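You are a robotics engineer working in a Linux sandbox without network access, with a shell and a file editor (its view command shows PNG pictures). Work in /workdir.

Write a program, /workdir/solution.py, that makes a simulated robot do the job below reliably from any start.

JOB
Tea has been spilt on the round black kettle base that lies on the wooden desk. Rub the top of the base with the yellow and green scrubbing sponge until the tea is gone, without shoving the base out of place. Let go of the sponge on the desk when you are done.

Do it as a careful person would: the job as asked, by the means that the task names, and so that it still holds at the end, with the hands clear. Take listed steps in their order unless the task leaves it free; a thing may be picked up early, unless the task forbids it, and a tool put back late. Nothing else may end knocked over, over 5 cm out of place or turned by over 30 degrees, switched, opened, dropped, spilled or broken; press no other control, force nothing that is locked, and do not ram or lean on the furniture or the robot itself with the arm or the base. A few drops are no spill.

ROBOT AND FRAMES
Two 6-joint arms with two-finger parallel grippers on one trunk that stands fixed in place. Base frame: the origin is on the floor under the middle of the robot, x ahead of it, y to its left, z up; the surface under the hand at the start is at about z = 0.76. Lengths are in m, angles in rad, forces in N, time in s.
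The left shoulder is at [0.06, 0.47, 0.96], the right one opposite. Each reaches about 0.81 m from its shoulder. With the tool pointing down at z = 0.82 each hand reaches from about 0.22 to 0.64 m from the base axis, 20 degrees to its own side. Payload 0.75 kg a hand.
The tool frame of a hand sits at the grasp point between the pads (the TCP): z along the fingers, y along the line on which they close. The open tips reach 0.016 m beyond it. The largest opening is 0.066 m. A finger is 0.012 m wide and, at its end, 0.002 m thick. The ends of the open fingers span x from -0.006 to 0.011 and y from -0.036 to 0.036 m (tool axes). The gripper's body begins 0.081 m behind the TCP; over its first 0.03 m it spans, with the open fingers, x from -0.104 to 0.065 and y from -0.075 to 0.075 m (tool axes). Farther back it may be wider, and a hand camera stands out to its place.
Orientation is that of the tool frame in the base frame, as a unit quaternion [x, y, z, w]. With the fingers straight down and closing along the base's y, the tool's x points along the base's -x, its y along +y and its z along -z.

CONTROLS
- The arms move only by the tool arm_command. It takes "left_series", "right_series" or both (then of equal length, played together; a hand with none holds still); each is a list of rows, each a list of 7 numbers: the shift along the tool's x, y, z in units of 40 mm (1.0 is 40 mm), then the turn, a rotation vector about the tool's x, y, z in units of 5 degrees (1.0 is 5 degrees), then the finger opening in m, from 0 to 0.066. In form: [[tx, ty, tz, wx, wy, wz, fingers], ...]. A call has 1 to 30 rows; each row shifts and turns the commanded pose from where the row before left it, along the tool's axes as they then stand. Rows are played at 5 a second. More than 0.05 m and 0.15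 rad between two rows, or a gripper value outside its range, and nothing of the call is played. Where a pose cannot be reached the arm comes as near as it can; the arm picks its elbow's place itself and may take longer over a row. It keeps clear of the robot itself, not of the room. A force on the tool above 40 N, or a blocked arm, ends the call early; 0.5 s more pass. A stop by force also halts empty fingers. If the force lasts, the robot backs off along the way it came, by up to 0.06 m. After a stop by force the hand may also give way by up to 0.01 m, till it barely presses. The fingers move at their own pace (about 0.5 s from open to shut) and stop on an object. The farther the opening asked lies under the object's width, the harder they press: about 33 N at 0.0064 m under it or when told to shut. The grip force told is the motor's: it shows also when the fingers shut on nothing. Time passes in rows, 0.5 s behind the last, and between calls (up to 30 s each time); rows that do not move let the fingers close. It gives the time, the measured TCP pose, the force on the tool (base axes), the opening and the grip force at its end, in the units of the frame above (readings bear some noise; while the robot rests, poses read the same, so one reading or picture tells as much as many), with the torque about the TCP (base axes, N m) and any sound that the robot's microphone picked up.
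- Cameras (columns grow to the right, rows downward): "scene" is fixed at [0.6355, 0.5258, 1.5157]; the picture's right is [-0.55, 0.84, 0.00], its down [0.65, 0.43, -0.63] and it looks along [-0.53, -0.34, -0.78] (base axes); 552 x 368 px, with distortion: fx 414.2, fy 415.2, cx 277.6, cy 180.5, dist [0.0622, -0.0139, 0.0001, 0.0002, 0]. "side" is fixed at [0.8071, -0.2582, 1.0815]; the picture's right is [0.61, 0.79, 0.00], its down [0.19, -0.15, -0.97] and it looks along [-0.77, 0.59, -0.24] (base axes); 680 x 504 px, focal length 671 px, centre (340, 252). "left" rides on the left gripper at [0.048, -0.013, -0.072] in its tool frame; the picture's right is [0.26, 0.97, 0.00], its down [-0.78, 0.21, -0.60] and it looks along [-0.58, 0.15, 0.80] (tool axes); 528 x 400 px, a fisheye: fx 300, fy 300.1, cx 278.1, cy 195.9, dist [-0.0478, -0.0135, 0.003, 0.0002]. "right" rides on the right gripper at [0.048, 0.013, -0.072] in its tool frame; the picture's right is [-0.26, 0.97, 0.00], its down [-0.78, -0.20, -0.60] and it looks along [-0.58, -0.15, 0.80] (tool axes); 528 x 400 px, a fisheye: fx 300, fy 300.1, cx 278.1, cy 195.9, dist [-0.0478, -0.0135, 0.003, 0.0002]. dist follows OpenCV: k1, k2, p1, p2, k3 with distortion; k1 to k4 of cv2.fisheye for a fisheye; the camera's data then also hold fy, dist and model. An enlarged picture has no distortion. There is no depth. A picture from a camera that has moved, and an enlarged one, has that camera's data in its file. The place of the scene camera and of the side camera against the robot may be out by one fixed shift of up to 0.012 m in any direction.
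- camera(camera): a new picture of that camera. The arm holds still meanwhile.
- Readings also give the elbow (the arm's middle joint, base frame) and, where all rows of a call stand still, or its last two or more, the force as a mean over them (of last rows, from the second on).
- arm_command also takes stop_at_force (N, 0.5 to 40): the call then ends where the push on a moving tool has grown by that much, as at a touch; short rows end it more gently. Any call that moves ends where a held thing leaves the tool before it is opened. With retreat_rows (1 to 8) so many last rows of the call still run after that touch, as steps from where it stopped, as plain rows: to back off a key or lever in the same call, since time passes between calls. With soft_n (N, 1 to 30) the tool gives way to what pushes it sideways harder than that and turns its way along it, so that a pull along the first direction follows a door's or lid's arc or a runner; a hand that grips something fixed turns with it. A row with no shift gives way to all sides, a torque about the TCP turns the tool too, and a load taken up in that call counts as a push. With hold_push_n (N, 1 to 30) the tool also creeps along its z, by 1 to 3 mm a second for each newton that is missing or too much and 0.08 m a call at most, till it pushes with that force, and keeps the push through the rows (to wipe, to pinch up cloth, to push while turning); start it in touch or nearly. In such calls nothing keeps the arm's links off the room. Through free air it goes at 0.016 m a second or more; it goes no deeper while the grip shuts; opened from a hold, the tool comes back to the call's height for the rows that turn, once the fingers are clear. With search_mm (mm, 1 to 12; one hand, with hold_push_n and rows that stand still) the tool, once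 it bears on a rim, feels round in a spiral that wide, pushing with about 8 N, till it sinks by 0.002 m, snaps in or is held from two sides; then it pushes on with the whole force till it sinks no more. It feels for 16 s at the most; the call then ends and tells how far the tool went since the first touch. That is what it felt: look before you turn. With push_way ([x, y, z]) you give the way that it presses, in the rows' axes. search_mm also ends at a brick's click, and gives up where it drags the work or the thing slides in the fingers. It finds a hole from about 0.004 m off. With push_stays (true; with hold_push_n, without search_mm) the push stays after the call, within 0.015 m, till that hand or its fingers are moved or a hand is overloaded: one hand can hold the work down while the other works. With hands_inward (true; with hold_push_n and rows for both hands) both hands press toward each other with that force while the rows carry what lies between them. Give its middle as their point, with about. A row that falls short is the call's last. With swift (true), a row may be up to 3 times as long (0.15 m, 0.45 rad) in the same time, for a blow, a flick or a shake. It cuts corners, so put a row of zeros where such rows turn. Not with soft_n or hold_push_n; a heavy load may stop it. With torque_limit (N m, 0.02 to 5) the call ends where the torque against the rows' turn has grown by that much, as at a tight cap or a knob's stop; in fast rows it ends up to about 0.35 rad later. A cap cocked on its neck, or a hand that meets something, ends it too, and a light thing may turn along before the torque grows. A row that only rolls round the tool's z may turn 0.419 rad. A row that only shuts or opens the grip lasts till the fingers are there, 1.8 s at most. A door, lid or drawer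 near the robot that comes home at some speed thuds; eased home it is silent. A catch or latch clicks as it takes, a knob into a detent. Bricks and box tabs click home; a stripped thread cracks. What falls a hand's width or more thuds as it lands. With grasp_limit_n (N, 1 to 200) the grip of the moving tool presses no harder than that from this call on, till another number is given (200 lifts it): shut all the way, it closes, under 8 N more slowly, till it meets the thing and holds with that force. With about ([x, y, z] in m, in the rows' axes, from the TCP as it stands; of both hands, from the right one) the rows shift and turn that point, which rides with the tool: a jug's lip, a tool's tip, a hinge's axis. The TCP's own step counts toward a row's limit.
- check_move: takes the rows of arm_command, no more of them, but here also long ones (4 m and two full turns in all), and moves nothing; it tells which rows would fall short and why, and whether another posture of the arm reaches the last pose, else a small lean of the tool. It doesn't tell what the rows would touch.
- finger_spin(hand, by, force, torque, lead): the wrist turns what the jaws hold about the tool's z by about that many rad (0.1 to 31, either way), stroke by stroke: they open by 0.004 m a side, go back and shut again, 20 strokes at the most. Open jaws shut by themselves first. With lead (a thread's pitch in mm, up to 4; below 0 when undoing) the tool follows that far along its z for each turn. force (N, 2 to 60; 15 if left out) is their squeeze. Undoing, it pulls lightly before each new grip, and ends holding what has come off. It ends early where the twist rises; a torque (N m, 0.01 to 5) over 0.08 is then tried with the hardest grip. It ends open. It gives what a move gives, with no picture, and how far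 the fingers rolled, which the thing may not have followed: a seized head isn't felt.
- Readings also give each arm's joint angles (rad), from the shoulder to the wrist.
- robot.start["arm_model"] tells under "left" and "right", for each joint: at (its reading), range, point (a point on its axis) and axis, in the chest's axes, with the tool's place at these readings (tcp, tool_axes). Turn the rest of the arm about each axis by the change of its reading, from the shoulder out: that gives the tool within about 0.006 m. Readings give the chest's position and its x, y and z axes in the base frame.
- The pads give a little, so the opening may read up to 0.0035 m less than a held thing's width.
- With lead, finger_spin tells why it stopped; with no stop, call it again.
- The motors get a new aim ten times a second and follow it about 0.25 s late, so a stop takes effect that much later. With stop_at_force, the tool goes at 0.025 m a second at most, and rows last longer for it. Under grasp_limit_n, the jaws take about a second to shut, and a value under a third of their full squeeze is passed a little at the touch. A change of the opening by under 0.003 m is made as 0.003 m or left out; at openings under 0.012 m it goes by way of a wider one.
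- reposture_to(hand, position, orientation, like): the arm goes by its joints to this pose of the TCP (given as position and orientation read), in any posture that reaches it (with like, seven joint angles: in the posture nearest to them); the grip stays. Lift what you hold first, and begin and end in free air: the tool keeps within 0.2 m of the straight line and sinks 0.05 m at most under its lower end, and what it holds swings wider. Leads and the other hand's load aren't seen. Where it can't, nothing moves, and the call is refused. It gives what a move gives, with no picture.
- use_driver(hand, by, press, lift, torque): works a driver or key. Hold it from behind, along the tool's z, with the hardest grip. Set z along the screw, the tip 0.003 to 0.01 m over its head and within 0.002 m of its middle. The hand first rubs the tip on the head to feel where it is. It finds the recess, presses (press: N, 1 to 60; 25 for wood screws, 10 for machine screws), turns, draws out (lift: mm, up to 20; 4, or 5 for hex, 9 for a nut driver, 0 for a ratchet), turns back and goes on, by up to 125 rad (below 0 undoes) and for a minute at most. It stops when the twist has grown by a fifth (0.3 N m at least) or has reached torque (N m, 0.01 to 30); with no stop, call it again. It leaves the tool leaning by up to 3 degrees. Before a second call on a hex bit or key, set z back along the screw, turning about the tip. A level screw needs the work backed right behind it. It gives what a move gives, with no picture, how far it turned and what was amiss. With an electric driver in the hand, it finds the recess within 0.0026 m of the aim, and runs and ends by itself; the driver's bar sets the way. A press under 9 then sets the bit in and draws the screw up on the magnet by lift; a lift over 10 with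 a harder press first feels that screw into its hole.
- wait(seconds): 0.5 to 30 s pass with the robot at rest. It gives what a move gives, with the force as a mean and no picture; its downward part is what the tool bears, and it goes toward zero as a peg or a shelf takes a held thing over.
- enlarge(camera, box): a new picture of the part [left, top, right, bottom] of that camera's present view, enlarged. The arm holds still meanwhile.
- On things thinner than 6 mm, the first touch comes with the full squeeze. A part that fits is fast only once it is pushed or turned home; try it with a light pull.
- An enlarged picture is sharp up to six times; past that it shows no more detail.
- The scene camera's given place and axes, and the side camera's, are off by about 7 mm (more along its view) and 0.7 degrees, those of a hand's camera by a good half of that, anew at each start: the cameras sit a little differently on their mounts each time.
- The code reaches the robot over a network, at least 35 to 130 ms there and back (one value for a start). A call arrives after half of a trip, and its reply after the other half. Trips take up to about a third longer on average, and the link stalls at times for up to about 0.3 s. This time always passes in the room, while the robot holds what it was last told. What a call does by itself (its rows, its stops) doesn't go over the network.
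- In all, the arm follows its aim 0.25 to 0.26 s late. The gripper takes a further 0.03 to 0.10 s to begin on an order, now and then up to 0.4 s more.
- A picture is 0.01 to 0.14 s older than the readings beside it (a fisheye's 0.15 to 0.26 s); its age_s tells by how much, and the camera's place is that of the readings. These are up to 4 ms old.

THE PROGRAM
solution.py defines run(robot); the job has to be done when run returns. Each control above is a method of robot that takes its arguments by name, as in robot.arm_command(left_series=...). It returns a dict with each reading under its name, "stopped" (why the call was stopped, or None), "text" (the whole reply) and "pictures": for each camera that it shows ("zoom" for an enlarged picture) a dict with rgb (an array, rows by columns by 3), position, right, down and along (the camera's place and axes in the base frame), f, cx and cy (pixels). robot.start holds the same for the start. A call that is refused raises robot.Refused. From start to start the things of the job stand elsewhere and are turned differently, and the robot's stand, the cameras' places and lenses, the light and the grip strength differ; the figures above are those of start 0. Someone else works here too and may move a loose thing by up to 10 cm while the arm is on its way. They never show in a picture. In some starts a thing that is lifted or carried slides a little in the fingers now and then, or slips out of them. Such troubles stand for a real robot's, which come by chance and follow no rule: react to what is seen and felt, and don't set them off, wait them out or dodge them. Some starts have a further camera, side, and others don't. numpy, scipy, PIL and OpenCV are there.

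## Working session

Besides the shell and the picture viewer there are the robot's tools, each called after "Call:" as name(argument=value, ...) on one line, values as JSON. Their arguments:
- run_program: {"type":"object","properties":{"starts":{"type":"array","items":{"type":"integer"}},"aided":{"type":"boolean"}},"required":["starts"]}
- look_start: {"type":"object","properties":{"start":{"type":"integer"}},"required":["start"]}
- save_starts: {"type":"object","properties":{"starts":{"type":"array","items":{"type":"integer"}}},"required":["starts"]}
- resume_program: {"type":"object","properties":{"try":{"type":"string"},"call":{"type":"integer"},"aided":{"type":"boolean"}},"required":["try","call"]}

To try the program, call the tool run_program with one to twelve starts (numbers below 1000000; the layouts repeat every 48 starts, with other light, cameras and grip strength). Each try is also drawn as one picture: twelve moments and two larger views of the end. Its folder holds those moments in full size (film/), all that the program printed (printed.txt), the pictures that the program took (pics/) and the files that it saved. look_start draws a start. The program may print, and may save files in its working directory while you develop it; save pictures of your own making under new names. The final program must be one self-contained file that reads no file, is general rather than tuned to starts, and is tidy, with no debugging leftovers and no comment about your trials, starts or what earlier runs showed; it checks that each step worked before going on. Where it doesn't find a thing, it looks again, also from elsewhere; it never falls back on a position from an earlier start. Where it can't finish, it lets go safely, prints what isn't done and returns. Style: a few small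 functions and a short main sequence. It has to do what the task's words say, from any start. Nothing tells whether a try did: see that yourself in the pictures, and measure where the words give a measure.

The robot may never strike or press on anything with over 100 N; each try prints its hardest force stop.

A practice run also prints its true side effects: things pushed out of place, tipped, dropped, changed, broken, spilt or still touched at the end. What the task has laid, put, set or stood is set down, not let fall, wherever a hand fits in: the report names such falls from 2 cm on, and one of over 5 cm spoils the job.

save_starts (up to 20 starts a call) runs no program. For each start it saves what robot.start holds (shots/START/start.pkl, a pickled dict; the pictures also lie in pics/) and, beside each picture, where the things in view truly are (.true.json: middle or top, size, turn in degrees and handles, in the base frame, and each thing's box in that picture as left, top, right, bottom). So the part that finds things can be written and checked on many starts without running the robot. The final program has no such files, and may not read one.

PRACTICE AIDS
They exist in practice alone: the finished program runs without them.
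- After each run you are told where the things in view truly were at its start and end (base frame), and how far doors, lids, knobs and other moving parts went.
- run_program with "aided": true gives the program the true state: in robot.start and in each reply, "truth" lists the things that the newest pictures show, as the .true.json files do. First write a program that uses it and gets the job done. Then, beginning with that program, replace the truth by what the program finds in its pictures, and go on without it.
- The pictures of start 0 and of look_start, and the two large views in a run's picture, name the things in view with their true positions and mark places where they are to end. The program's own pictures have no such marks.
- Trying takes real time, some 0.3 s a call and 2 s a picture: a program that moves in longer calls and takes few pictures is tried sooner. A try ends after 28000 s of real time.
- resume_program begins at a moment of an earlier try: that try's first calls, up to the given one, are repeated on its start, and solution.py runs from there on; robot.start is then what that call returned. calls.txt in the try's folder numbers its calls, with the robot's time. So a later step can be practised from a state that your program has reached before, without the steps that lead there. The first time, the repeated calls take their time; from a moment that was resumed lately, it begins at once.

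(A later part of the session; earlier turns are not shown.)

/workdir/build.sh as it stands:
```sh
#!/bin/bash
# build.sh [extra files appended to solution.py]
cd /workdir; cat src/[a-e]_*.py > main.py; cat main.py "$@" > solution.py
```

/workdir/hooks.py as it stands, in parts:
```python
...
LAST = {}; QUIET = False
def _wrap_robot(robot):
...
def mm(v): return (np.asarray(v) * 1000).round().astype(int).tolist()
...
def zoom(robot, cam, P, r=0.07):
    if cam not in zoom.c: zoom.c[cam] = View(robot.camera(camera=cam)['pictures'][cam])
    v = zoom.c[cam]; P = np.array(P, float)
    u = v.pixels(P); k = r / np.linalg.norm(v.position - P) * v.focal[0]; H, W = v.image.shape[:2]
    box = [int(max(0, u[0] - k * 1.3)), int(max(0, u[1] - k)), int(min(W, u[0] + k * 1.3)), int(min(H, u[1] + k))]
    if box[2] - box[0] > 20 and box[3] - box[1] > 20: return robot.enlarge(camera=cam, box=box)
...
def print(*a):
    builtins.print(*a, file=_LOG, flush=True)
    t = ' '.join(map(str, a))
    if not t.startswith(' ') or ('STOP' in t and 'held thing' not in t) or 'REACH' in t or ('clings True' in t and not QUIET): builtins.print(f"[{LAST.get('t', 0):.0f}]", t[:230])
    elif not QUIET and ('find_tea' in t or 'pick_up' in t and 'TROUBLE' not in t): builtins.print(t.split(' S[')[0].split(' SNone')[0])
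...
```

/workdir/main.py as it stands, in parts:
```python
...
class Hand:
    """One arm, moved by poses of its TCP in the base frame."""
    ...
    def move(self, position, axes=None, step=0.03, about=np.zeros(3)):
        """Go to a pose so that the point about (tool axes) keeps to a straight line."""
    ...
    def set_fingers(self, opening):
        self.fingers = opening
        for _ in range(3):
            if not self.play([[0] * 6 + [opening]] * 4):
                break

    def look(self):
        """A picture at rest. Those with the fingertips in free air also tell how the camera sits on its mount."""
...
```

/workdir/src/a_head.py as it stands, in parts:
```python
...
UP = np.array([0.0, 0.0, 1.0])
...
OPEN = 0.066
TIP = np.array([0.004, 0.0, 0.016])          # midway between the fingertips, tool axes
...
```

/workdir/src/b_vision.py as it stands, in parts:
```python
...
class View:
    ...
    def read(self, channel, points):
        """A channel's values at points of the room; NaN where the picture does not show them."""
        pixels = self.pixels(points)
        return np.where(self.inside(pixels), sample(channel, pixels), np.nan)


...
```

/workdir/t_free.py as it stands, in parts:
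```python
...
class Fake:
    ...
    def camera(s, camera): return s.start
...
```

```bash
cd /workdir && cat src/b_vision.py src/c_fit.py
```

```text
# ---------------------------------------------------------------- pictures

class View:
    """A picture with its camera. A hand's camera also knows the point that the hand's lean turns about."""

    def __init__(self, picture):
        image = cv2.GaussianBlur(picture["rgb"].astype(np.float32), (0, 0), 0.7)
        self.image = image * np.clip(225 / (np.percentile(image[..., 0], 97) + 1), 1, 4).astype(np.float32)
        self.position = self.pivot = np.array(picture["position"], float)
        axes = np.array([picture["right"], picture["down"], picture["along"]], float).T
        self.axes = Rotation.from_matrix(axes).as_matrix()
        self.focal = np.array([picture["f"], picture.get("fy", picture["f"])])
        self.centre = np.array([picture["cx"], picture["cy"]])
        fisheye, dist = picture.get("model") == "fisheye", np.array(picture.get("dist", np.zeros(5)), float)
        self.angles = np.linspace(0, 1.35 if fisheye else 0.9, 400)
        plain = self.angles if fisheye else np.tan(self.angles)
        terms = dist[:4] if fisheye else dist[[0, 1, 4]]
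        self.radii = plain * (1 + sum(k * plain ** (2 * i + 2) for i, k in enumerate(terms)))
        red, green, blue = self.image.transpose(2, 0, 1)
        self.greenness = np.log((green + 10) / (np.maximum(red, blue) + 10))
        self.warmth = np.minimum(red - blue, 8 * (red - green)) + 3 * np.maximum(red - 205, 0)
        self.yellowness = np.where(green < 225, np.log((green + 10) / (blue + 10)), np.nan)
        self.brightness = self.image.max(2)

    def pixels(self, points):
        local = (points - self.position) @ self.axes
        off_axis = np.linalg.norm(local[..., :2], axis=-1) + 1e-12
        radius = np.interp(np.arctan2(off_axis, local[..., 2]), self.angles, self.radii, right=9.0)
        return local[..., :2] * (radius / off_axis)[..., None] * self.focal + self.centre

    def rays(self, pixels):
        flat = (pixels - self.centre) / self.focal
        radius = np.linalg.norm(flat, axis=-1) + 1e-12
        angle = np.interp(radius, self.radii, self.angles)
        local = np.concatenate([flat * (np.sin(angle) / radius)[..., None], np.cos(angle)[..., None]], -1)
        return local @ self.axes.T

    def on_plane(self, rays, z, lean=(0.0, 0.0)):
        """Where rays meet a level plane, given the hand's true lean."""
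        origin, rays = self.pivot + level(lean) @ (self.position - self.pivot), rays @ level(lean).T
        return origin + rays * ((z - origin[2]) / np.minimum(rays[..., 2], -0.02))[..., None]

    def inside(self, pixels, margin=2):
        return np.all((pixels >= margin) & (pixels < np.array(self.image.shape[1::-1]) - margin - 1), axis=-1)

    def read(self, channel, points):
        """A channel's values at points of the room; NaN where the picture does not show them."""
        pixels = self.pixels(points)
        return np.where(self.inside(pixels), sample(channel, pixels), np.nan)


def sample(image, pixels):
    return map_coordinates(image, [pixels[..., 1], pixels[..., 0]], order=1, mode="nearest")


def green_outlines(view):
    contours, _ = cv2.findContours((view.greenness > 0.09).astype(np.uint8), cv2.RETR_EXTERNAL, cv2.CHAIN_APPROX_NONE)
    return [contour[:, 0] for contour in contours if cv2.contourArea(contour) > 80]


def footprint(view, outline, z):
    """The rectangle round an outline on a level plane: its middle, its length and width, and its yaw."""
    points = view.on_plane(view.rays(outline.astype(float)), z)
    middle, size, angle = cv2.minAreaRect((points[:, :2] * 1000).astype(np.float32))
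    return at_height(np.array(middle) / 1000, z), np.sort(size)[::-1] / 1000, np.radians(angle + 90 * (size[1] > size[0]))


def sponge_sightings(view):
    """Green patches that could be the sponge's top: (likeness, middle, yaw)."""
    for outline in green_outlines(view):
        middle, size, yaw = footprint(view, outline, DESK_Z + SPONGE[2])
        flat = view.on_plane(view.rays(outline.astype(float)), middle[2])[:, :2].astype(np.float32)
        fill = cv2.contourArea(flat) / (np.prod(size) + 1e-12)
        likeness = np.exp(-np.sum(np.log(size / SPONGE[:2] + 1e-9) ** 2) / 0.2 - max(0.88 - fill, 0) ** 2 / 0.03)
        if likeness > 0.1:
            yield likeness, middle, yaw


def spot_sponge(views):
    """Roughly where the sponge lies, from the sighting that the views agree on best; None if there is none."""
    seen = [one for view in views for one in sponge_sightings(view)]
    support = [one[0] + sum(other[0] for other in seen if apart(one[1], other[1]) < 0.06) for one in seen]
    return Sponge(*seen[np.argmax(support)][1:3], np.zeros(2)) if max(support, default=0) > 0.7 else None


def spot_upright(view, near):
    """A sponge that stands on its long side: the middle of its green upper edge and the yaw to its yellow side."""
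    for outline in green_outlines(view):
        middle, size, yaw = footprint(view, outline, DESK_Z + SPONGE[1])
        if apart(middle, near) < 0.12 and abs(size[0] - SPONGE[0]) < 0.025 and size[1] < 0.45 * size[0]:
            sides = yaw + np.array([np.pi, -np.pi]) / 2
            beside = [middle + heading(side) * (size[1] / 2 + 0.01) + np.outer(np.arange(-3, 4) * 0.01, heading(yaw))
                      for side in sides]
            return middle, sides[np.argmax([np.nan_to_num(view.read(view.greenness, row), nan=-1).sum() for row in beside])]
    return None


def base_likeness(view):
    """For each cell of the grid, the share of a base's outline that shows round it as grey against wood."""
    warmth = np.stack([view.read(view.warmth, at_height(GRID, z)) for z in (DESK_Z, DESK_Z + BASE_HEIGHT)])
    grey, wood = np.all(warmth < 45, axis=0), np.any(warmth > 50, axis=0)

    def shifted(mask, radius, angle):
        return np.roll(mask, -np.round(heading(angle)[:2] * radius / CELL).astype(int), (0, 1))

    angles = np.linspace(0, 2 * np.pi, 40, endpoint=False)
    edge = np.mean([shifted(grey, 0.85 * BASE_RADIUS, a) & shifted(wood, 1.15 * BASE_RADIUS, a) for a in angles], 0)
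    holes = np.mean([shifted(wood, 0.55 * BASE_RADIUS, a) for a in angles], 0)
    return np.maximum(edge - 2 * holes - 0.3, 0).astype(np.float32) / 0.7


def spot_base(views, wrong):
    """The rough middle of the base's top, away from places that proved wrong; None if no view shows it."""
    votes = sum(cv2.GaussianBlur(cv2.dilate(base_likeness(view) ** 2, np.ones((7, 7))), (0, 0), 2) for view in views)
    for place in wrong:
        votes[apart(GRID, place) < 0.06] = 0
    best = np.unravel_index(votes.argmax(), votes.shape)
    return at_height(GRID[best], DESK_Z + BASE_HEIGHT) if votes[best] > 0.1 else None


def bare_desk(views):
    """For each cell of the grid, how surely the desk round it is bare wood, from -1 to 1."""
    bare = np.zeros(GRID.shape[:2], bool)
    for view in views:
        red, green, blue = (view.read(view.image[..., i], at_height(GRID, DESK_Z)) for i in range(3))
        steep = apart(GRID, view.position) < 2 * (view.position[2] - DESK_Z)
        bare |= steep & (red - blue > 85) & (green > 0.55 * red) & (green < red) & (green > blue)
    return cv2.GaussianBlur(bare * 2.0 - 1, (0, 0), 0.03 / CELL)


def camera_shift(side, view, axes, brightest):
    """How far a hand's camera sits from its given place (tool axes), from where it sees the open fingertips."""
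    image = np.log(brightest + 10.0)
    steps = np.arange(-32.0, 33.0)
    shifts = np.stack(np.meshgrid(steps, steps), -1).reshape(-1, 1, 2)
    tips, seen = [], []
    for outline in TIP_OUTLINES * [1, 1 if side == "left" else -1]:
        points = view.pivot + at_height(outline, TIP[2]) @ axes.T
        corners = view.pixels(points)
        along = np.repeat(np.diff(corners, axis=0), 10, axis=0)
        edge = np.repeat(corners[:-1], 10, axis=0) + along * np.tile(np.linspace(0.08, 0.92, 10), 3)[:, None]
        outward = along[:, ::-1] * [1, -1] / np.linalg.norm(along, axis=1)[:, None]
        outward *= 1.5 * np.sign(np.sum((edge - corners.mean(0)) * outward))
        contrast = sample(image, edge + shifts + outward) - sample(image, edge + shifts - outward)
        score = (np.clip(contrast, -0.3, 0.7) + 0.1 * contrast).mean(1)
        tips.append(points[1:3].mean(0))
        seen.append(view.pixels(tips[-1]) + shifts[score.argmax(), 0])
    return least_squares(lambda shift: (view.pixels(np.array(tips) - axes @ shift) - seen).ravel(),
                         np.zeros(3), x_scale=0.001).x


def fit_edge(misfit, start, expected, spread):
    """Find the values that bring an edge's misfit (pixels) down, heedless of outliers and near what is expected."""
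    def residuals(x):
        off = misfit(x)
        return np.r_[off / np.sqrt(1 + np.abs(off)) * 20 / np.sqrt(len(off)), (x - expected) / spread]

    return least_squares(residuals, start, x_scale=np.minimum(spread, 0.05))


def fit_sponge(view, outline):
    """Fit the sponge's top face to an outline in a near view: (sponge, mean misfit in pixels)."""
    rays = view.rays(outline.astype(float))

    def misfit(x):
        points = (view.on_plane(rays, x[2], x[4:]) - x[:3]) @ turn(UP * x[3])
        beyond = np.abs(points[:, :2]) - SPONGE[:2] / 2 + SPONGE_CORNER
        distance = np.linalg.norm(np.maximum(beyond, 0), axis=1) + np.minimum(beyond.max(1), 0) - SPONGE_CORNER
        return distance * view.focal[0] / np.linalg.norm(view.position - x[:3])

    middle, _, yaw = footprint(view, outline, DESK_Z + SPONGE[2])
    starts = [np.r_[middle, yaw + quarter, 0, 0] for quarter in (0, np.pi / 2)]
    spread = np.array([0.05, 0.05, 0.006, 1.0, 0.06, 0.06])
    x = min((fit_edge(misfit, start, start, spread) for start in starts), key=lambda fit: fit.cost).x
    return Sponge(x[:3], x[3], x[4:]), np.mean(np.abs(misfit(x)))


def wood_edges(view):
    """Rays to where wood borders on something grey, and rays a little farther along that border."""
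    wood = cv2.GaussianBlur((view.warmth > 50).astype(np.float32), (0, 0), 2)
    rows, columns = np.nonzero(cv2.Canny((wood * 255).astype(np.uint8), 60, 120))
    slope = np.stack(np.gradient(wood)[::-1], -1)[rows, columns]
    pixels, inward = np.stack([columns, rows], -1), -slope / (np.linalg.norm(slope, axis=1)[:, None] + 1e-9)
    steps = np.arange(-3.25, 5.3, 0.5)
    drop = np.maximum(-np.diff(sample(view.image[..., 0], pixels[:, None] + steps[:, None] * inward[:, None])), 0) ** 4
    pixels = pixels + inward * (drop @ (steps[1:] - 0.25) / (drop.sum(1) + 1e-9))[:, None]
    keep = view.inside(pixels, 5) & (sample(view.greenness, pixels + 4 * inward) < 0.15) & (drop.max(1) > 4 ** 4)
    along = inward[:, ::-1] * [1, -1]
    return view.rays(pixels[keep]), view.rays((pixels + along)[keep])


def fit_base(view, guess, within):
    """Fit the base's outer edge near a guess; None unless a good part of the circle shows."""
    rays, beside = wood_edges(view)
    points = view.on_plane(rays, guess.middle[2], guess.lean)
    inward = np.cross(view.on_plane(beside, guess.middle[2], guess.lean) - points, UP)
    inward /= np.linalg.norm(inward, axis=1)[:, None]
    votes = points + BASE_RADIUS * inward
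    keep = (apart(votes, guess.middle) < within) & (np.sum((view.position - points) * inward, 1) > 0)
    if keep.sum() < 40:
        return None
    rays, inward, votes = rays[keep], inward[keep], votes[keep]
    sectors = np.eye(36)[np.floor(bearing(inward) * 18 / np.pi).astype(int) % 36]
    coverage = np.minimum((apart(votes[:, None], votes) < 0.015) @ sectors, 5).sum(1)
    x = np.r_[votes[coverage.argmax()], guess.lean]

    def misfit(x):
        off = apart(view.on_plane(rays[chosen], x[2], x[3:]), x) - BASE_RADIUS
        return off * view.focal[0] / np.linalg.norm(view.position - x[:3])

    expected, spread = x, np.array([0.05, 0.05, 0.005, 0.02, 0.02])
    for slack in (0.015, 0.006, 0.003):
        outward = view.on_plane(rays, x[2], x[3:]) - x[:3]
        radius = np.linalg.norm(outward, axis=1)
        chosen = (np.abs(radius - BASE_RADIUS) < slack) & (np.sum(outward * inward, 1) < -0.95 * radius)
        if np.sum(sectors[chosen].sum(0) >= 3) < 8:
            return None
        x = fit_edge(misfit, x, expected, spread).x
    fit_base.dbg = (np.sum(sectors[chosen].sum(0) >= 3), np.mean(np.abs(misfit(x))), view.pixels(view.position + rays[chosen]))
    return Base(x[:3], x[3:])
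```

```bash
cd /workdir && cat hooks.py x3.py ed.py rep.py mont.py; ls; ls runs | tail -30
```

```text
# ---- development hooks
np.set_printoptions(precision=4, suppress=True, linewidth=170)
LAST = {}; QUIET = False
def _wrap_robot(robot):
    class R:
        start = robot.start; Refused = robot.Refused
        def __getattr__(self, name):
            f = getattr(robot, name)
            def g(**k):
                r = f(**k)
                for t in r.get('truth') or []: LAST[t['name']] = t
                if 't' in r: LAST['t'] = r['t']; LAST['reply'] = r
                if r.get('stopped'): print('   STOP', r['stopped'][:110])
                for key in r:
                    if 'reach' in key: print('   REACH', key[:100])
                return r
            return g
    for t in robot.start.get('truth') or []: LAST[t['name']] = t
    return R()
def mm(v): return (np.asarray(v) * 1000).round().astype(int).tolist()
def deg(v): return np.degrees(v).round(1).tolist()
def tru():
    s, b = LAST.get('sponge'), LAST.get('kettle base')
    return f"S{s and mm(s['centre'] + [s['top_z']])} B{b and (mm(b['centre'][:2]), b['yaw'])}"
def st(h, tag=''): print(f"{str(tag):7s} t{LAST.get('t', 0):.0f}", mm(h.position), h.squeeze, tru())
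def zoom(robot, cam, P, r=0.07):
    if cam not in zoom.c: zoom.c[cam] = View(robot.camera(camera=cam)['pictures'][cam])
    v = zoom.c[cam]; P = np.array(P, float)
    u = v.pixels(P); k = r / np.linalg.norm(v.position - P) * v.focal[0]; H, W = v.image.shape[:2]
    box = [int(max(0, u[0] - k * 1.3)), int(max(0, u[1] - k)), int(min(W, u[0] + k * 1.3)), int(min(H, u[1] + k))]
    if box[2] - box[0] > 20 and box[3] - box[1] > 20: return robot.enlarge(camera=cam, box=box)
zoom.c = {}
def resume(robot, side='left', grip=OPEN):
    robot.start.setdefault('pictures', {})
    if side not in robot.start['pictures']: robot.start['pictures'].update(robot.camera(camera=side)['pictures'])
    a = Hand(robot, side); a.grip = grip; return a
import builtins, functools
_LOG = open('log.txt', 'w'); SUM = []
def print(*a):
    builtins.print(*a, file=_LOG, flush=True)
    t = ' '.join(map(str, a))
    if not t.startswith(' ') or ('STOP' in t and 'held thing' not in t) or 'REACH' in t or ('clings True' in t and not QUIET): builtins.print(f"[{LAST.get('t', 0):.0f}]", t[:230])
    elif not QUIET and ('find_tea' in t or 'pick_up' in t and 'TROUBLE' not in t): builtins.print(t.split(' S[')[0].split(' SNone')[0])
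def _log(name, show):
    f = globals()[name]
    def g(*a, **k):
        try: r = f(*a, **k)
        except Trouble as e: print(f" t{LAST.get('t', 0):.0f} {name} TROUBLE {e}", tru()); raise
        print(f" t{LAST.get('t', 0):.0f} {name}", show(r, *a)); return r
    globals()[name] = g
def _sp(s): return f"{mm(s.middle)} {deg(s.yaw):.0f} {deg(s.lean)}"
_log('fit_sponge', lambda r, *a: f"{_sp(r[0])} e{r[1]:.2f} n{len(a[1])} {tru()}")
_log('fit_base', lambda r, *a: r and f"{mm(r.middle)} {deg(r.lean)} n{fit_base.dbg[0]} e{fit_base.dbg[1]:.2f} {tru()}")
_log('find_tea', lambda r, *a: f"{len(r[1])} {len(r[1]) and mm(r[1].mean(0))}")
_log('pick_up', lambda r, h, *a: f"{h.side} {mm(h.held[0])} {h.squeeze} {tru()} shift{mm(h.shift)}")
_log('seat', lambda r, *a: f"{mm(r[0])} {deg(r[1])}")
_log('free_place', lambda r, *a: _sp(r))
_log('clings', lambda r, *a: f"{r} {tru()}")
_log('plan_strokes', lambda r, *a: deg(np.array(r)))
_run = run
def run(robot):
    robot = _wrap_robot(robot)
    try: _run(robot)
    finally:
        b = LAST.get('kettle base')
        if b:
            for cam in ('scene', 'side'):
                if cam in robot.start['pictures']: zoom(robot, cam, b['centre'], 0.09)

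QUIET = True
NOTE = []
_slip = slip_over
def slip_over(hand, sponge, grip, side, leeway):
    global measure_sponge
    m = measure_sponge; s0 = np.array(LAST['sponge']['centre'])
    def spy(h, g):
        now = m(h, g); t = LAST['sponge']; o = f"{hand.side[0]}{side:+d} p{grip.pitch} T{t['top_z'] * 1000 - 792:.0f} m{np.linalg.norm(np.array(t['centre']) - s0) * 1000:.0f}"
        if now:
            tip, tw = seat(h, now); d = np.degrees(now.lean - g.lean)
            o += f" x{tip[0] * 1000:.0f} y{tip[1] * 1000:.0f} z{tip[2] * 1000:.0f} w{np.degrees(tw) * side:.1f} r{side * d @ heading(now.yaw)[:2]:.1f} q{d @ heading(now.yaw + np.pi / 2)[:2]:.1f}"
        NOTE.append(o); return now
    measure_sponge = spy
    try: r = _slip(hand, sponge, grip, side, leeway)
    finally: measure_sponge = m
    print(' ENT', NOTE[-1], 'ok' if r else 'BACK'); return r
_log('spot_upright', lambda r, *a: f"{r and (mm(r[0]), deg(r[1]))} {tru()}")

def wriggle(hand, way, twist, side, n=16, pitch=0.0):
    position, axes = hand.position, hand.axes; poses = []
    for k in range(1, n + 1):
        w = np.sin(k * np.pi / (2 if twist < 0.1 and side < 0.004 and not pitch else 4)); a = turn(UP * twist * w) @ axes @ turn([0, pitch * w, 0])
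        poses.append((position + (axes - a) @ TIP + way * k / n + axes[:, 1] * side * w, a))
    hand.follow(poses)
def recover(hand, r):
    ahead = heading(hand.yaw(hand.position, hand.axes))
    if r == 'S': hand.set_fingers(0.054); hand.set_fingers(OPEN)
    if r == 'L': wriggle(hand, np.zeros(3), 0.0, 0.012)
    if r == 'Y': wriggle(hand, ahead * 0.015, 0.2, 0.0)
    if r == 'P': wriggle(hand, np.zeros(3), 0.0, 0.0, 16, 0.15)
def state(hand):
    hand.look(); t = LAST['sponge']; return t['top_z'] > 0.7945, f"{t['centre'][2] * 1000 - 776:.0f}"

def run(robot):
    robot = _wrap_robot(robot)
    hands = [Hand(robot, "left"), Hand(robot, "right")]
    seed = int(robot.start['right_position'][0] * 1e4); rng = np.random.default_rng(seed)
    sponge = search(robot, hands, spot_sponge, "sponge")
    base = Base(np.r_[LAST['kettle base']['centre'][:2], 0.783], np.zeros(2)); hands[1].park()
    desk = map_desk(robot, hands[0], base, sponge); hand = hands[1]; res = []; j = seed
    for k in range(18):
        try:
            make_room(hands, hand); pick_up(hand, sponge._replace(lean=np.zeros(2)), base)
            other = hands[hand is hands[0]]; taker = other if k % 2 else hand
            place = free_place(desk, base, hand, taker)
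            for _ in range(30):
                alt = place._replace(yaw=hand.outward(place.middle) + rng.uniform(-2.5, 2.5))
                ends = alt.middle + np.outer([-0.02, 0.06], heading(alt.yaw))
                if can_grasp(hand, alt, hand.held[0], 0.01) and takes_easily(taker, alt) and apart(ends, base.middle).min() > 0.145: place = alt; break
            position, axes = grasp_pose(place, hand.held[0])
            carry(hand, position + UP * CARRY, axes); hand.move(position + UP * 0.002, axes, step=0.008)
            hand.set_fingers(OPEN); gen = k % 3
            a = turn(UP * rng.uniform(0.1, 0.16) * rng.choice([-1, 1])) @ hand.axes
            hand.move(hand.position + (hand.axes - a) @ TIP, a, step=0.003)
            hand.move(hand.position + heading(hand.yaw(hand.position, hand.axes)) * [0.04, 0.02, 0.01][gen] + UP * 0.035, step=0.006)
            up, z = state(hand); out = f"{gen}:{z}"
            if up:
                j += 1
                for r in [('SLYP' * 3)[j % 4 + i // 2] for i in range(8)]:
                    recover(hand, r); up, z = state(hand); out += f"{r}{z}"
                    if not up or LAST['sponge']['top_z'] > 0.82 and LAST['sponge']['centre'][2] < 0.7945 and z == '17': break
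            res.append(out); print(' REL', out)
            hand.move(hand.position + UP * 0.03); hand.look()
            sponge = Sponge(np.r_[LAST['sponge']['centre'][:2], 0.79], place.yaw, np.zeros(2)); hand = taker
        except Trouble as e:
            print('T', k, e)
            try:
                clear_hands(hands, desk, base); sponge = Sponge(np.r_[LAST['sponge']['centre'][:2], 0.79], 0.0, np.zeros(2))
                hand = min(hands, key=lambda h: apart(h.shoulder, sponge.middle))
            except Trouble as e: print('END', e); break
    print(*res)
def sub(f,old,new):
    f='src/'+f; s=open(f).read(); assert s.count(old)>=1,(f,old); open(f,'w').write(s.replace(old,new))
def block(f,start,end,new):
    f='src/'+f; s=open(f).read(); i=s.index(start); j=s.index(end,i); open(f,'w').write(s[:i]+new+s[j:])
A,B,C,D,E='a_head.py','b_vision.py','c_fit.py','d_hand.py','e_job.py'
import sys,glob,re,os,subprocess
# rep.py RUN : base moves, clings, troubles and a montage of the last looks at the base
run=sys.argv[1]; files=[]
for d in sorted(glob.glob(f'runs/{run}_start*'),key=os.path.getmtime):
    if os.path.exists(d+'/log.txt'):
        t=open(d+'/log.txt').read(); B=re.findall(r'B\(\[(-?\d+), (-?\d+)\], (\S+)\)',t)
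        print(d[5:], B[0] if B else None, '->', B[-1] if B else None, 'cling',t.count('clings True'),'trouble',t.count('Beginning'),'stops',t.count('STOP'), 'strokes',[s.count('[')-1 for s in re.findall(r'plan_strokes (.*)',t)])
    z=sorted(glob.glob(d+'/pics/*zoom*.png'))
    if z: files.append(z[0])
if files: subprocess.run(['python3','mont.py','my/a.png','4','460']+files)
import sys,glob,cv2,numpy as np
# mont.py out cols width files...
out,cols,w=sys.argv[1],int(sys.argv[2]),int(sys.argv[3]); ims=[]
for f in sys.argv[4:]:
    im=cv2.imread(f); im=cv2.resize(im,(w,int(w*im.shape[0]/im.shape[1])),interpolation=cv2.INTER_AREA)
    cv2.putText(im,'/'.join(f.split('/')[-3::2])[:-4] if 'runs' in f else f.split('/')[-1][:-4],(3,14),0,0.45,(255,255,0),1); ims.append(im)
h=max(i.shape[0] for i in ims); ims=[np.pad(i,((0,h-i.shape[0]),(0,0),(0,0))) for i in ims]
while len(ims)%cols: ims.append(ims[0]*0)
cv2.imwrite(out,np.vstack([np.hstack(ims[i:i+cols]) for i in range(0,len(ims),cols)]))
__pycache__
build.sh
core.py
dbg.py
devarm.py
ed.py
flow.py
geo.py
hooks.py
last.sh
lib_dev.py
main.py
mont.py
my
pics
plot.py
rep.py
runs
sheet.py
shots
show0.py
show1.py
solution.py
src
start0
t_b2.py
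t_bare.py
t_base.py
t_entry.py
t_free.py
t_glob.py
t_rub.py
t_rub2.py
t_tea.py
v1.py
v2.py
v3.py
v4.py
v5.py
x1.py
x2.py
x3.py
x4.py
028_start12
028_start13
028_start14
028_start15
028_start17
028_start18
028_start19
028_start2
028_start6
028_start7
028_start9
029_start20
029_start21
029_start23
029_start24
029_start25
029_start28
030_start28
031_start23
031_start25
031_start28
031_start29
031_start30
031_start31
032_start28
032_start32
032_start34
032_start35
032_start36
032_start37
```

```bash
cd /workdir && for s in 28 32 34 35 36 37; do echo == $s; tail -3 runs/032_start$s/printed.txt | cut -c1-600; done; sed -n 30,44p runs/032_start37/calls.txt | cut -c1-200; ls runs/032_start37 runs/032_start37/pics | head -30; cat x4.py | head -40
```

```text
== 28
[598] T 11 the sponge does not lie where it did
[840] 0:0 1:4S6S7L3L4Y6Y6P5P6 2:0 0:4L4L4Y2Y0 1:0 2:14Y0 0:0 1:0 2:6P7P0 0:19S0 1:7L8L8Y5Y5P8P8S10S9 0:17Y0 1:0 2:0 0:0 1:6P7P0 2:0
== 32
[409] T 6 the sponge lies out of the left hand's reach
[1018] 0:0 1:0 2:0 0:0 1:19P0 2:8S9S10L8L9Y8Y8P8P8 1:0 2:0 0:0 1:21L0 2:8Y8Y8P8P7S8S8L8L8 0:0 1:7P6P6S6S8L8L9Y8Y8 2:7S8S9L8L8Y8Y9P8P8 0:0 1:12L14L15Y16Y17 2:0
== 34
[914] 0:0 1:0 2:0 0:0 1:0 2:0 0:20L0 1:21Y9Y6P0 2:7P9P8S9S9L8L8Y8Y8 0:0 1:0 2:0 0:0 1:7S8S8L8L8Y8Y8P8P8 2:0 0:0 1:7L7L7Y7Y7P7P7S7S7 2:0
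== 35
[754] T 16 the sponge does not lie where it did
[770] T 17 the sponge does not lie where it did
[773] 0:0 1:0 2:21Y12Y14P14P0 0:0 1:0 2:0 0:0 1:0 2:8P8P5S5S5L0 0:0 1:0 2:8S11S12L9L9Y10Y9P7P7 0:0 1:8L7L7Y9Y7P5P5S5S5
== 36
[588] T 10 the fingers did not get round the sponge
[1017] 0:0 1:0 2:8P9P9S9S10L12L12Y9Y10 0:0 1:0 2:0 0:0 1:0 2:0 0:7S7S8L8L8Y7Y7P7P8 2:7L8L8Y8Y9P8P9S9S9 0:23Y23Y24P22P0 1:0 2:0 0:0 1:0 2:5P5P5S6S6L8L8Y5Y6
== 37
[503] T 16 the sponge does not lie where it did
[521] T 17 the sponge does not lie where it did
[526] 0:13P13P13S13S13L14L13Y14Y14 1:0 2:0 0:3S3S3L4L4Y4Y4P5P5
30 33.3 s camera
31 35.0 s arm_command
32 36.8 s arm_command
33 41.1 s arm_command
34 43.0 s arm_command
35 44.6 s arm_command
36 45.5 s arm_command
37 47.9 s arm_command
38 49.0 s wait
39 49.2 s camera
40 53.1 s arm_command
41 54.2 s wait
42 54.3 s camera
43 58.2 s arm_command
44 59.4 s wait
runs/032_start37:
calls.txt
film
film.png
log.txt
pics
printed.txt
solution.py

runs/032_start37/pics:
000_left.json
000_left.png
000_right.json
000_right.png
000_scene.json
000_scene.png
000_side.json
000_side.png
001_scene.json
001_scene.png
002_side.json
002_side.png
004_left.json
004_left.png
006_right.json
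006_right.png
010_scene.json
010_scene.png
011_side.json
011_side.png

QUIET = True
def chk(robot, hand, position, axes):
    rows = []; aim = (hand.position, hand.axes)
    for to in [(at_height(position, 0.9), axes), (position, axes)]:
        shift, twist = (to[0] - aim[0]) @ aim[1], turn_vector(aim[1].T @ to[1])
        rows.append([*(shift / 0.04).tolist(), *(np.degrees(twist) / 5).tolist(), OPEN]); aim = to
    return robot.check_move(**{hand.side + '_series': rows})
def run(robot):
    hands = [Hand(robot, "left"), Hand(robot, "right")]
    hand = hands[1]; hands[0].park()
    hand.travel(np.array([0.3, -0.06, 0.93]), fingers_down(1.5))
    r = chk(robot, hand, np.array([0.222, -0.04, 0.786]), fingers_down(np.radians(100))); print(r['text'][:600]); print(list(r))
    r = chk(robot, hand, np.array([0.3, -0.04, 0.786]), fingers_down(np.radians(100))); print(r['text'][:300]); good = r['text'][:60]
    for yaw in (0, 45, 90, 135, 180):
      out = []
      for y, z in ((-0.06, 0.786), (-0.06, 0.81), (-0.06, 0.85), (-0.2, 0.786), (0.05, 0.786)):
        lo, hi = 0.12, 0.33
        for _ in range(6):
            x = (lo + hi) / 2
            if 'short' in chk(robot, hand, np.array([x, y, z]), fingers_down(np.radians(yaw)))['text'].replace('no row falls short', ''): lo = x
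            else: hi = x
        out.append(round(hi, 3))
      print('yaw', yaw, out)
```

```bash
cd /workdir && cat > x5.py <<'EOF'

QUIET = True
def low_hand(robot):
    robot.start.setdefault('pictures', {})
    for side in ('left', 'right', 'scene'):
        robot.start['pictures'].update(robot.camera(camera=side)['pictures'])
    return min([Hand(robot, 'left'), Hand(robot, 'right')], key=lambda h: h.position[2])
def snap(robot, hand, tag):
    hand.look(); t = LAST['sponge']; print(tag, mm(hand.position), hand.opening, hand.squeeze, mm(t['centre']), mm(t['top_z']), t.get('yaw'), t.get('size'))
    for cam in ('scene', 'side'):
        try: zoom(robot, cam, hand.position + hand.axes @ TIP, 0.055)
        except robot.Refused: pass
def run(robot):
    robot = _wrap_robot(robot); hand = low_hand(robot)
    snap(robot, hand, 'stuck'); print(LAST['sponge'])
    hand.set_fingers(0.04); snap(robot, hand, 'sq40')
    hand.set_fingers(0.02); snap(robot, hand, 'sq20')
    hand.set_fingers(OPEN); snap(robot, hand, 'open')
EOF
./build.sh hooks.py x5.py; grep -n "" runs/032_start28/calls.txt | sed -n 70,78p;  grep -n "" runs/032_start36/calls.txt | sed -n 86,94p
```

```text
70:70 91.8 s arm_command
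71:71 93.7 s arm_command
72:72 95.3 s arm_command
73:73 96.2 s arm_command
74:74 98.2 s arm_command
75:75 99.3 s wait
76:76 99.4 s camera
77:77 101.0 s arm_command
78:78 102.7 s arm_command
86:86 106.6 s arm_command
87:87 108.4 s arm_command
88:88 110.0 s arm_command
89:89 111.0 s arm_command
90:90 112.9 s arm_command
91:91 114.0 s wait
92:92 114.0 s camera
93:93 117.8 s arm_command
94:94 118.9 s wait
```

Call:
resume_program(try="032_start37", call=39, aided=true)

```text
start 37: the program ran to its end; ended at 61 s after 24 calls; force stops 0; side effects: sponge is still touched; picture: runs/033_start37/film.png
truly, at the start (base frame, m): sponge middle [0.385, -0.185, 0.776]; driver board middle [0.555, -0.36, 0.764], turned -82.0 degrees; solder reel middle [0.562, -0.26, 0.796], turned -90.0 degrees; lithium cell middle [0.548, -0.481, 0.769], turned -85.0 degrees; soldering station power switch middle [0.61, -0.204, 0.819], turned to -12.0 degrees (shut -12.0, open 12.0); plywood tag middle [0.645, -0.37, 0.762], turned -96.0 degrees; lithium cell middle [0.611, -0.491, 0.769], turned -85.0 degrees; flux brush middle [0.515, -0.56, 0.769], turned -90.0 degrees; kettle base middle [0.44, 0.07, 0.771], turned -90.0 degrees; test cradle clamp middle [0.6, -0.593, 0.847], turned to 105.0 degrees (shut 0.0, open 105.0); soldering station heat dial middle [0.606, -0.166, 0.788], turned to 0.0 degrees (shut 0.0, open 180.0); soldering station middle [0.673, -0.16, 0.805], turned -90.0 degrees; cell charger test button middle [0.74, -0.525, 0.797], slid to -0.0 (shut 0.0, open 0.003); black test lead middle [0.662, -0.599, 0.775]; iron cord middle [0.604, 0.078, 0.795]; drill charging dock middle [0.785, -0.355, 0.772], turned -90.0 degrees
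truly, at the end (base frame, m): sponge middle [0.434, -0.138, 0.789]; soldering station heat dial middle [0.606, -0.166, 0.788], turned to 0.0 degrees (shut 0.0, open 180.0); soldering station power switch middle [0.61, -0.204, 0.819], turned to -12.0 degrees (shut -12.0, open 12.0); solder reel middle [0.562, -0.26, 0.796], turned -90.0 degrees; soldering station middle [0.673, -0.16, 0.805], turned -90.0 degrees; kettle base middle [0.44, 0.07, 0.771], turned -90.0 degrees; driver board middle [0.555, -0.36, 0.764], turned -82.0 degrees; iron cord middle [0.604, 0.078, 0.795]; plywood tag middle [0.645, -0.37, 0.762], turned -96.0 degrees; needle-nose pliers middle [0.456, 0.448, 0.765], turned -140.0 degrees; gooseneck holder middle [0.493, 0.339, 0.801], turned -90.0 degrees; lithium cell middle [0.548, -0.481, 0.769], turned -85.0 degrees; soldering iron middle [0.591, 0.413, 0.869], turned -6.0 degrees; lithium cell middle [0.611, -0.491, 0.769], turned -85.0 degrees; screwdriver middle [0.666, 0.456, 1.055], turned -90.0 degrees; needle-nose pliers middle [0.657, 0.535, 1.026], turned -88.0 degrees
truly, parts that move: soldering station power switch turns from -12 (shut) to 12 (open) degrees: -12 at the start, -12 to -12 on the way, -12 at the end; test cradle clamp turns from 0 (shut) to 105 (open) degrees: 105 at the start, 105 to 105 on the way, 105 at the end; soldering station heat dial turns from 0 (shut) to 180 (open) degrees: 0 at the start, 0 to 0 on the way, 0 at the end; cell charger test button slides from 0 (shut) to 3 (open) mm: -0 at the start, -0 to -0 on the way, -0 at the end
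[51] stuck [459, -146, 832] 0.0661 0.0 [426, -141, 789] 818 None None
[51] {'name': 'sponge', 'centre': [0.426, -0.141, 0.789], 'corners': [[0.476, -0.122, 0.802], [0.392, -0.097, 0.785], [0.375, -0.159, 0.777], [0.459, -0.185, 0.793]], 'top_z': 0.818}
[54] sq40 [460, -148, 832] 0.04 0.0 [432, -129, 789] 818 None None
[58] sq20 [460, -148, 832] 0.02 0.1 [436, -120, 789] 818 None None
[61] open [460, -148, 832] 0.0655 0.1 [434, -138, 789] 819 None None
```

```bash
cd /workdir && ls runs/033_start37/pics | tail -40 | grep png; python3 mont.py my/a.png 4 480 $(ls runs/033_start37/pics/*zoom*.png)
```

```text
047_right.png
048_left.png
049_right.png
050_scene.png
052_right.png
053_scene.png
054_zoom.png
055_side.png
056_zoom.png
059_right.png
060_zoom.png
061_zoom.png
065_right.png
066_zoom.png
067_zoom.png
070_right.png
071_zoom.png
072_zoom.png
```

View /workdir/my/a.png

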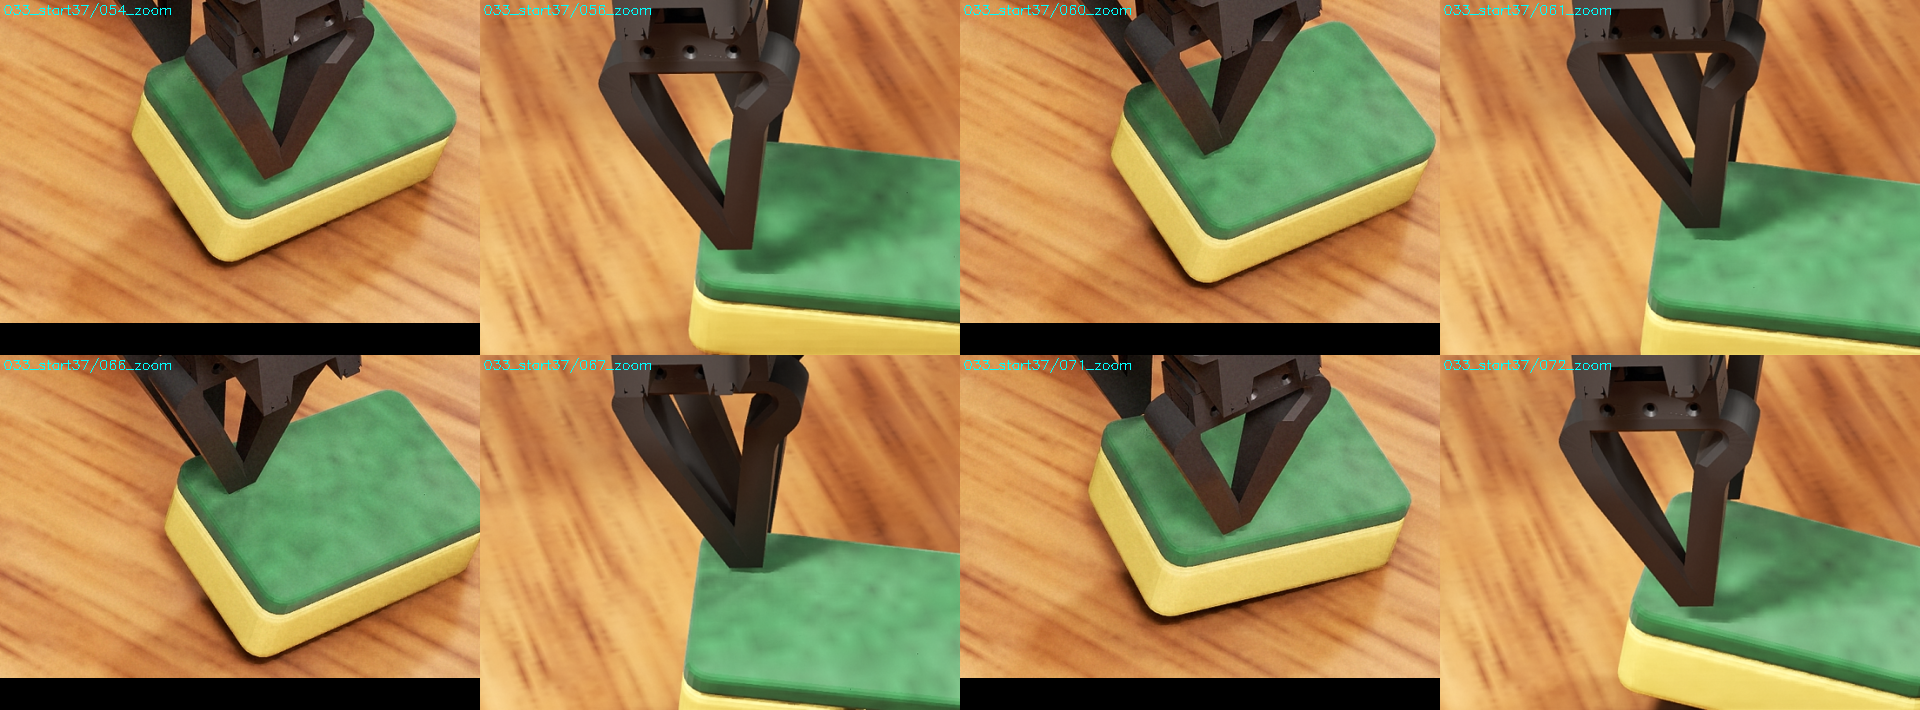

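```bash
cd /workdir && python3 - <<'EOF'
s=open('x5.py').read()
i=s.index('def run(robot)')
s=s[:i]+'''def run(robot):
    robot = _wrap_robot(robot); hand = low_hand(robot)
    snap(robot, hand, 'stuck'); position = hand.position
    hand.set_fingers(0.025); hand.fingers = 0.025
    hand.holds = lambda: True
    hand.move(position - UP * 0.022, step=0.005); snap(robot, hand, 'down')
    hand.set_fingers(OPEN); snap(robot, hand, 'open')
    hand.move(position, step=0.005); snap(robot, hand, 'up')
'''
s=s.replace(", t.get('yaw'), t.get('size'))",")")
open('x5.py','w').write(s)
EOF
./build.sh hooks.py x5.py
```

```text
(no output)
```

Call:
resume_program(try="032_start37", call=39, aided=true)

```text
start 37: the program ran to its end; ended at 63 s after 25 calls; force stops 0; side effects: none; picture: runs/034_start37/film.png
truly, at the start (base frame, m): sponge middle [0.385, -0.185, 0.776]; driver board middle [0.555, -0.36, 0.764], turned -82.0 degrees; solder reel middle [0.562, -0.26, 0.796], turned -90.0 degrees; lithium cell middle [0.548, -0.481, 0.769], turned -85.0 degrees; soldering station power switch middle [0.61, -0.204, 0.819], turned to -12.0 degrees (shut -12.0, open 12.0); plywood tag middle [0.645, -0.37, 0.762], turned -96.0 degrees; lithium cell middle [0.611, -0.491, 0.769], turned -85.0 degrees; flux brush middle [0.515, -0.56, 0.769], turned -90.0 degrees; kettle base middle [0.44, 0.07, 0.771], turned -90.0 degrees; test cradle clamp middle [0.6, -0.593, 0.847], turned to 105.0 degrees (shut 0.0, open 105.0); soldering station heat dial middle [0.606, -0.166, 0.788], turned to 0.0 degrees (shut 0.0, open 180.0); soldering station middle [0.673, -0.16, 0.805], turned -90.0 degrees; cell charger test button middle [0.74, -0.525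, 0.797], slid to -0.0 (shut 0.0, open 0.003); black test lead middle [0.662, -0.599, 0.775]; iron cord middle [0.604, 0.078, 0.795]; drill charging dock middle [0.785, -0.355, 0.772], turned -90.0 degrees
truly, at the end (base frame, m): sponge middle [0.431, -0.12, 0.776]; soldering station heat dial middle [0.606, -0.166, 0.788], turned to 0.0 degrees (shut 0.0, open 180.0); soldering station power switch middle [0.61, -0.204, 0.819], turned to -12.0 degrees (shut -12.0, open 12.0); solder reel middle [0.562, -0.26, 0.796], turned -90.0 degrees; soldering station middle [0.673, -0.16, 0.805], turned -90.0 degrees; kettle base middle [0.44, 0.07, 0.771], turned -90.0 degrees; driver board middle [0.555, -0.36, 0.764], turned -82.0 degrees; iron cord middle [0.604, 0.078, 0.795]; plywood tag middle [0.645, -0.37, 0.762], turned -96.0 degrees; needle-nose pliers middle [0.456, 0.448, 0.765], turned -140.0 degrees; gooseneck holder middle [0.493, 0.339, 0.801], turned -90.0 degrees; lithium cell middle [0.548, -0.481, 0.769], turned -85.0 degrees; soldering iron middle [0.591, 0.413, 0.869], turned -6.0 degrees; lithium cell middle [0.611, -0.491, 0.769], turned -85.0 degrees; screwdriver middle [0.666, 0.456, 1.055], turned -90.0 degrees; needle-nose pliers middle [0.657, 0.535, 1.026], turned -88.0 degrees
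truly, parts that move: soldering station power switch turns from -12 (shut) to 12 (open) degrees: -12 at the start, -12 to -12 on the way, -12 at the end; test cradle clamp turns from 0 (shut) to 105 (open) degrees: 105 at the start, 105 to 105 on the way, 105 at the end; soldering station heat dial turns from 0 (shut) to 180 (open) degrees: 0 at the start, 0 to 0 on the way, 0 at the end; cell charger test button slides from 0 (shut) to 3 (open) mm: -0 at the start, -0 to -0 on the way, -0 at the end
[51] stuck [459, -147, 832] 0.0661 0.1 [426, -141, 789] 818
[56] down [457, -148, 804] 0.0246 0.0 [429, -118, 776] 792
[59] open [455, -148, 802] 0.0658 0.1 [431, -112, 779] 802
[63] up [462, -145, 831] 0.0661 0.1 [431, -120, 776] 792
```

Call:
resume_program(try="032_start28", call=76, aided=true)

```text
start 28: the program ran to its end; ended at 112 s after 25 calls; force stops 0; side effects: none; picture: runs/035_start28/film.png
truly, at the start (base frame, m): sponge middle [0.235, -0.065, 0.776]; kettle base middle [0.39, 0.12, 0.771], turned -90.0 degrees; iron cord middle [0.554, 0.128, 0.795]; gooseneck holder middle [0.443, 0.389, 0.801], turned -90.0 degrees; soldering iron middle [0.541, 0.463, 0.869], turned -6.0 degrees; parts bag middle [0.585, 0.29, 0.77], turned -75.0 degrees; soldering station power switch middle [0.56, -0.154, 0.819], turned to -12.0 degrees (shut -12.0, open 12.0); usb stick middle [0.484, 0.449, 0.764], turned 110.0 degrees; cordless drill trigger middle [0.69, 0.357, 0.935], slid to -0.0 (shut 0.0, open 0.008); soldering station heat dial middle [0.556, -0.116, 0.788], turned to 0.0 degrees (shut 0.0, open 180.0); solder reel middle [0.512, -0.21, 0.796], turned -90.0 degrees; small measuring cup middle [0.575, 0.415,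 0.785], turned -90.0 degrees; cordless drill middle [0.69, 0.334, 0.885], turned 180.0 degrees; needle-nose pliers middle [0.406, 0.498, 0.765], turned -140.0 degrees; screwdriver middle [0.616, 0.506, 1.055], turned -90.0 degrees; drill chuck middle [0.69, 0.428, 0.982], turned to -0.0 degrees (shut 0.0, open 360.0)
truly, at the end (base frame, m): sponge middle [0.287, 0.005, 0.776]; kettle base middle [0.39, 0.12, 0.771], turned -90.0 degrees; iron cord middle [0.554, 0.128, 0.795]; soldering iron middle [0.541, 0.463, 0.869], turned -6.0 degrees; gooseneck holder middle [0.443, 0.389, 0.801], turned -90.0 degrees; needle-nose pliers middle [0.406, 0.498, 0.765], turned -140.0 degrees; soldering station heat dial middle [0.556, -0.116, 0.788], turned to 0.0 degrees (shut 0.0, open 180.0); screwdriver middle [0.616, 0.506, 1.055], turned -90.0 degrees; soldering station power switch middle [0.56, -0.154, 0.819], turned to -12.0 degrees (shut -12.0, open 12.0); solder reel middle [0.512, -0.21, 0.796], turned -90.0 degrees; usb stick middle [0.484, 0.449, 0.764], turned 110.0 degrees; paint marker middle [0.616, 0.547, 1.021], turned -90.0 degrees; needle-nose pliers middle [0.607, 0.585, 1.026], turned -88.0 degrees; soldering station middle [0.623, -0.11, 0.805], turned -90.0 degrees; screwdriver middle [0.664, 0.513, 1.036], turned -90.0 degrees; needle-nose pliers middle [0.617, 0.635, 1.025], turned -90.0 degrees
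truly, parts that move: soldering station power switch turns from -12 (shut) to 12 (open) degrees: -12 at the start, -12 to -12 on the way, -12 at the end; cordless drill trigger slides from 0 (shut) to 8 (open) mm: -0 at the start, -0 to -0 on the way, -0 at the end; soldering station heat dial turns from 0 (shut) to 180 (open) degrees: 0 at the start, 0 to 0 on the way, 0 at the end; drill chuck turns from 0 (shut) to 360 (open) degrees: -0 at the start, -0 to -0 on the way, -0 at the end
[101] stuck [261, 40, 823] 0.0655 0.0 [281, 3, 780] 800
[106] down [260, 43, 812] 0.0258 0.1 [298, 14, 776] 792
[109] open [261, 42, 812] 0.0658 0.1 [287, 8, 776] 792
[112] up [261, 37, 820] 0.0661 0.1 [287, 5, 776] 792
```

Call:
resume_program(try="032_start36", call=92, aided=true)

```text
start 36: the program ran to its end; ended at 125 s after 25 calls; force stops 0; side effects: sponge is still touched; picture: runs/036_start36/film.png
truly, at the start (base frame, m): sponge middle [0.39, -0.176, 0.776]; kettle base middle [0.44, 0.12, 0.771], turned -90.0 degrees; iron cord middle [0.604, 0.127, 0.795]; solder reel middle [0.562, -0.21, 0.796], turned -90.0 degrees; soldering station power switch middle [0.61, -0.154, 0.819], turned to -12.0 degrees (shut -12.0, open 12.0); gooseneck holder middle [0.493, 0.389, 0.801], turned -90.0 degrees; soldering station heat dial middle [0.606, -0.116, 0.788], turned to 0.0 degrees (shut 0.0, open 180.0); driver board middle [0.555, -0.31, 0.764], turned -82.0 degrees; parts bag middle [0.635, 0.29, 0.77], turned -75.0 degrees; soldering iron middle [0.591, 0.463, 0.869], turned -6.0 degrees; usb stick middle [0.534, 0.449, 0.764], turned 110.0 degrees
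truly, at the end (base frame, m): sponge middle [0.337, -0.036, 0.785]; kettle base middle [0.44, 0.12, 0.771], turned -90.0 degrees; soldering station heat dial middle [0.606, -0.116, 0.788], turned to 0.0 degrees (shut 0.0, open 180.0); solder reel middle [0.562, -0.21, 0.796], turned -90.0 degrees; soldering station power switch middle [0.61, -0.154, 0.819], turned to -12.0 degrees (shut -12.0, open 12.0); iron cord middle [0.604, 0.127, 0.795]; driver board middle [0.555, -0.31, 0.764], turned -82.0 degrees; soldering station middle [0.673, -0.11, 0.805], turned -90.0 degrees; flux brush middle [0.515, -0.51, 0.769], turned -90.0 degrees; lithium cell middle [0.548, -0.431, 0.769], turned -85.0 degrees; test cradle clamp middle [0.6, -0.543, 0.847], turned to 105.0 degrees (shut 0.0, open 105.0); lithium cell middle [0.61, -0.441, 0.769], turned -85.0 degrees; plywood tag middle [0.645, -0.32, 0.762], turned -96.0 degrees
truly, parts that move: soldering station power switch turns from -12 (shut) to 12 (open) degrees: -12 at the start, -12 to -12 on the way, -12 at the end; soldering station heat dial turns from 0 (shut) to 180 (open) degrees: 0 at the start, 0 to 0 on the way, 0 at the end; small monitor power switch turns from -12 (shut) to 12 (open) degrees: -12 at the start, -12 to -12 on the way, -12 at the end; test cradle clamp turns from 0 (shut) to 105 (open) degrees: 105 at the start, 105 to 105 on the way, 105 at the end
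[115] stuck [305, -32, 824] 0.066 0.1 [339, -39, 785] 809
[120] down [303, -34, 814] 0.0245 0.1 [339, -21, 779] 797
[123] open [302, -34, 812] 0.066 0.1 [333, -36, 779] 797
[125] up [308, -32, 825] 0.066 0.0 [337, -36, 785] 811
```

```bash
cd /workdir && python3 mont.py my/a.png 4 480 $(ls runs/035_start28/pics/*zoom*.png runs/036_start36/pics/*zoom*.png)
```

```text
(no output)
```

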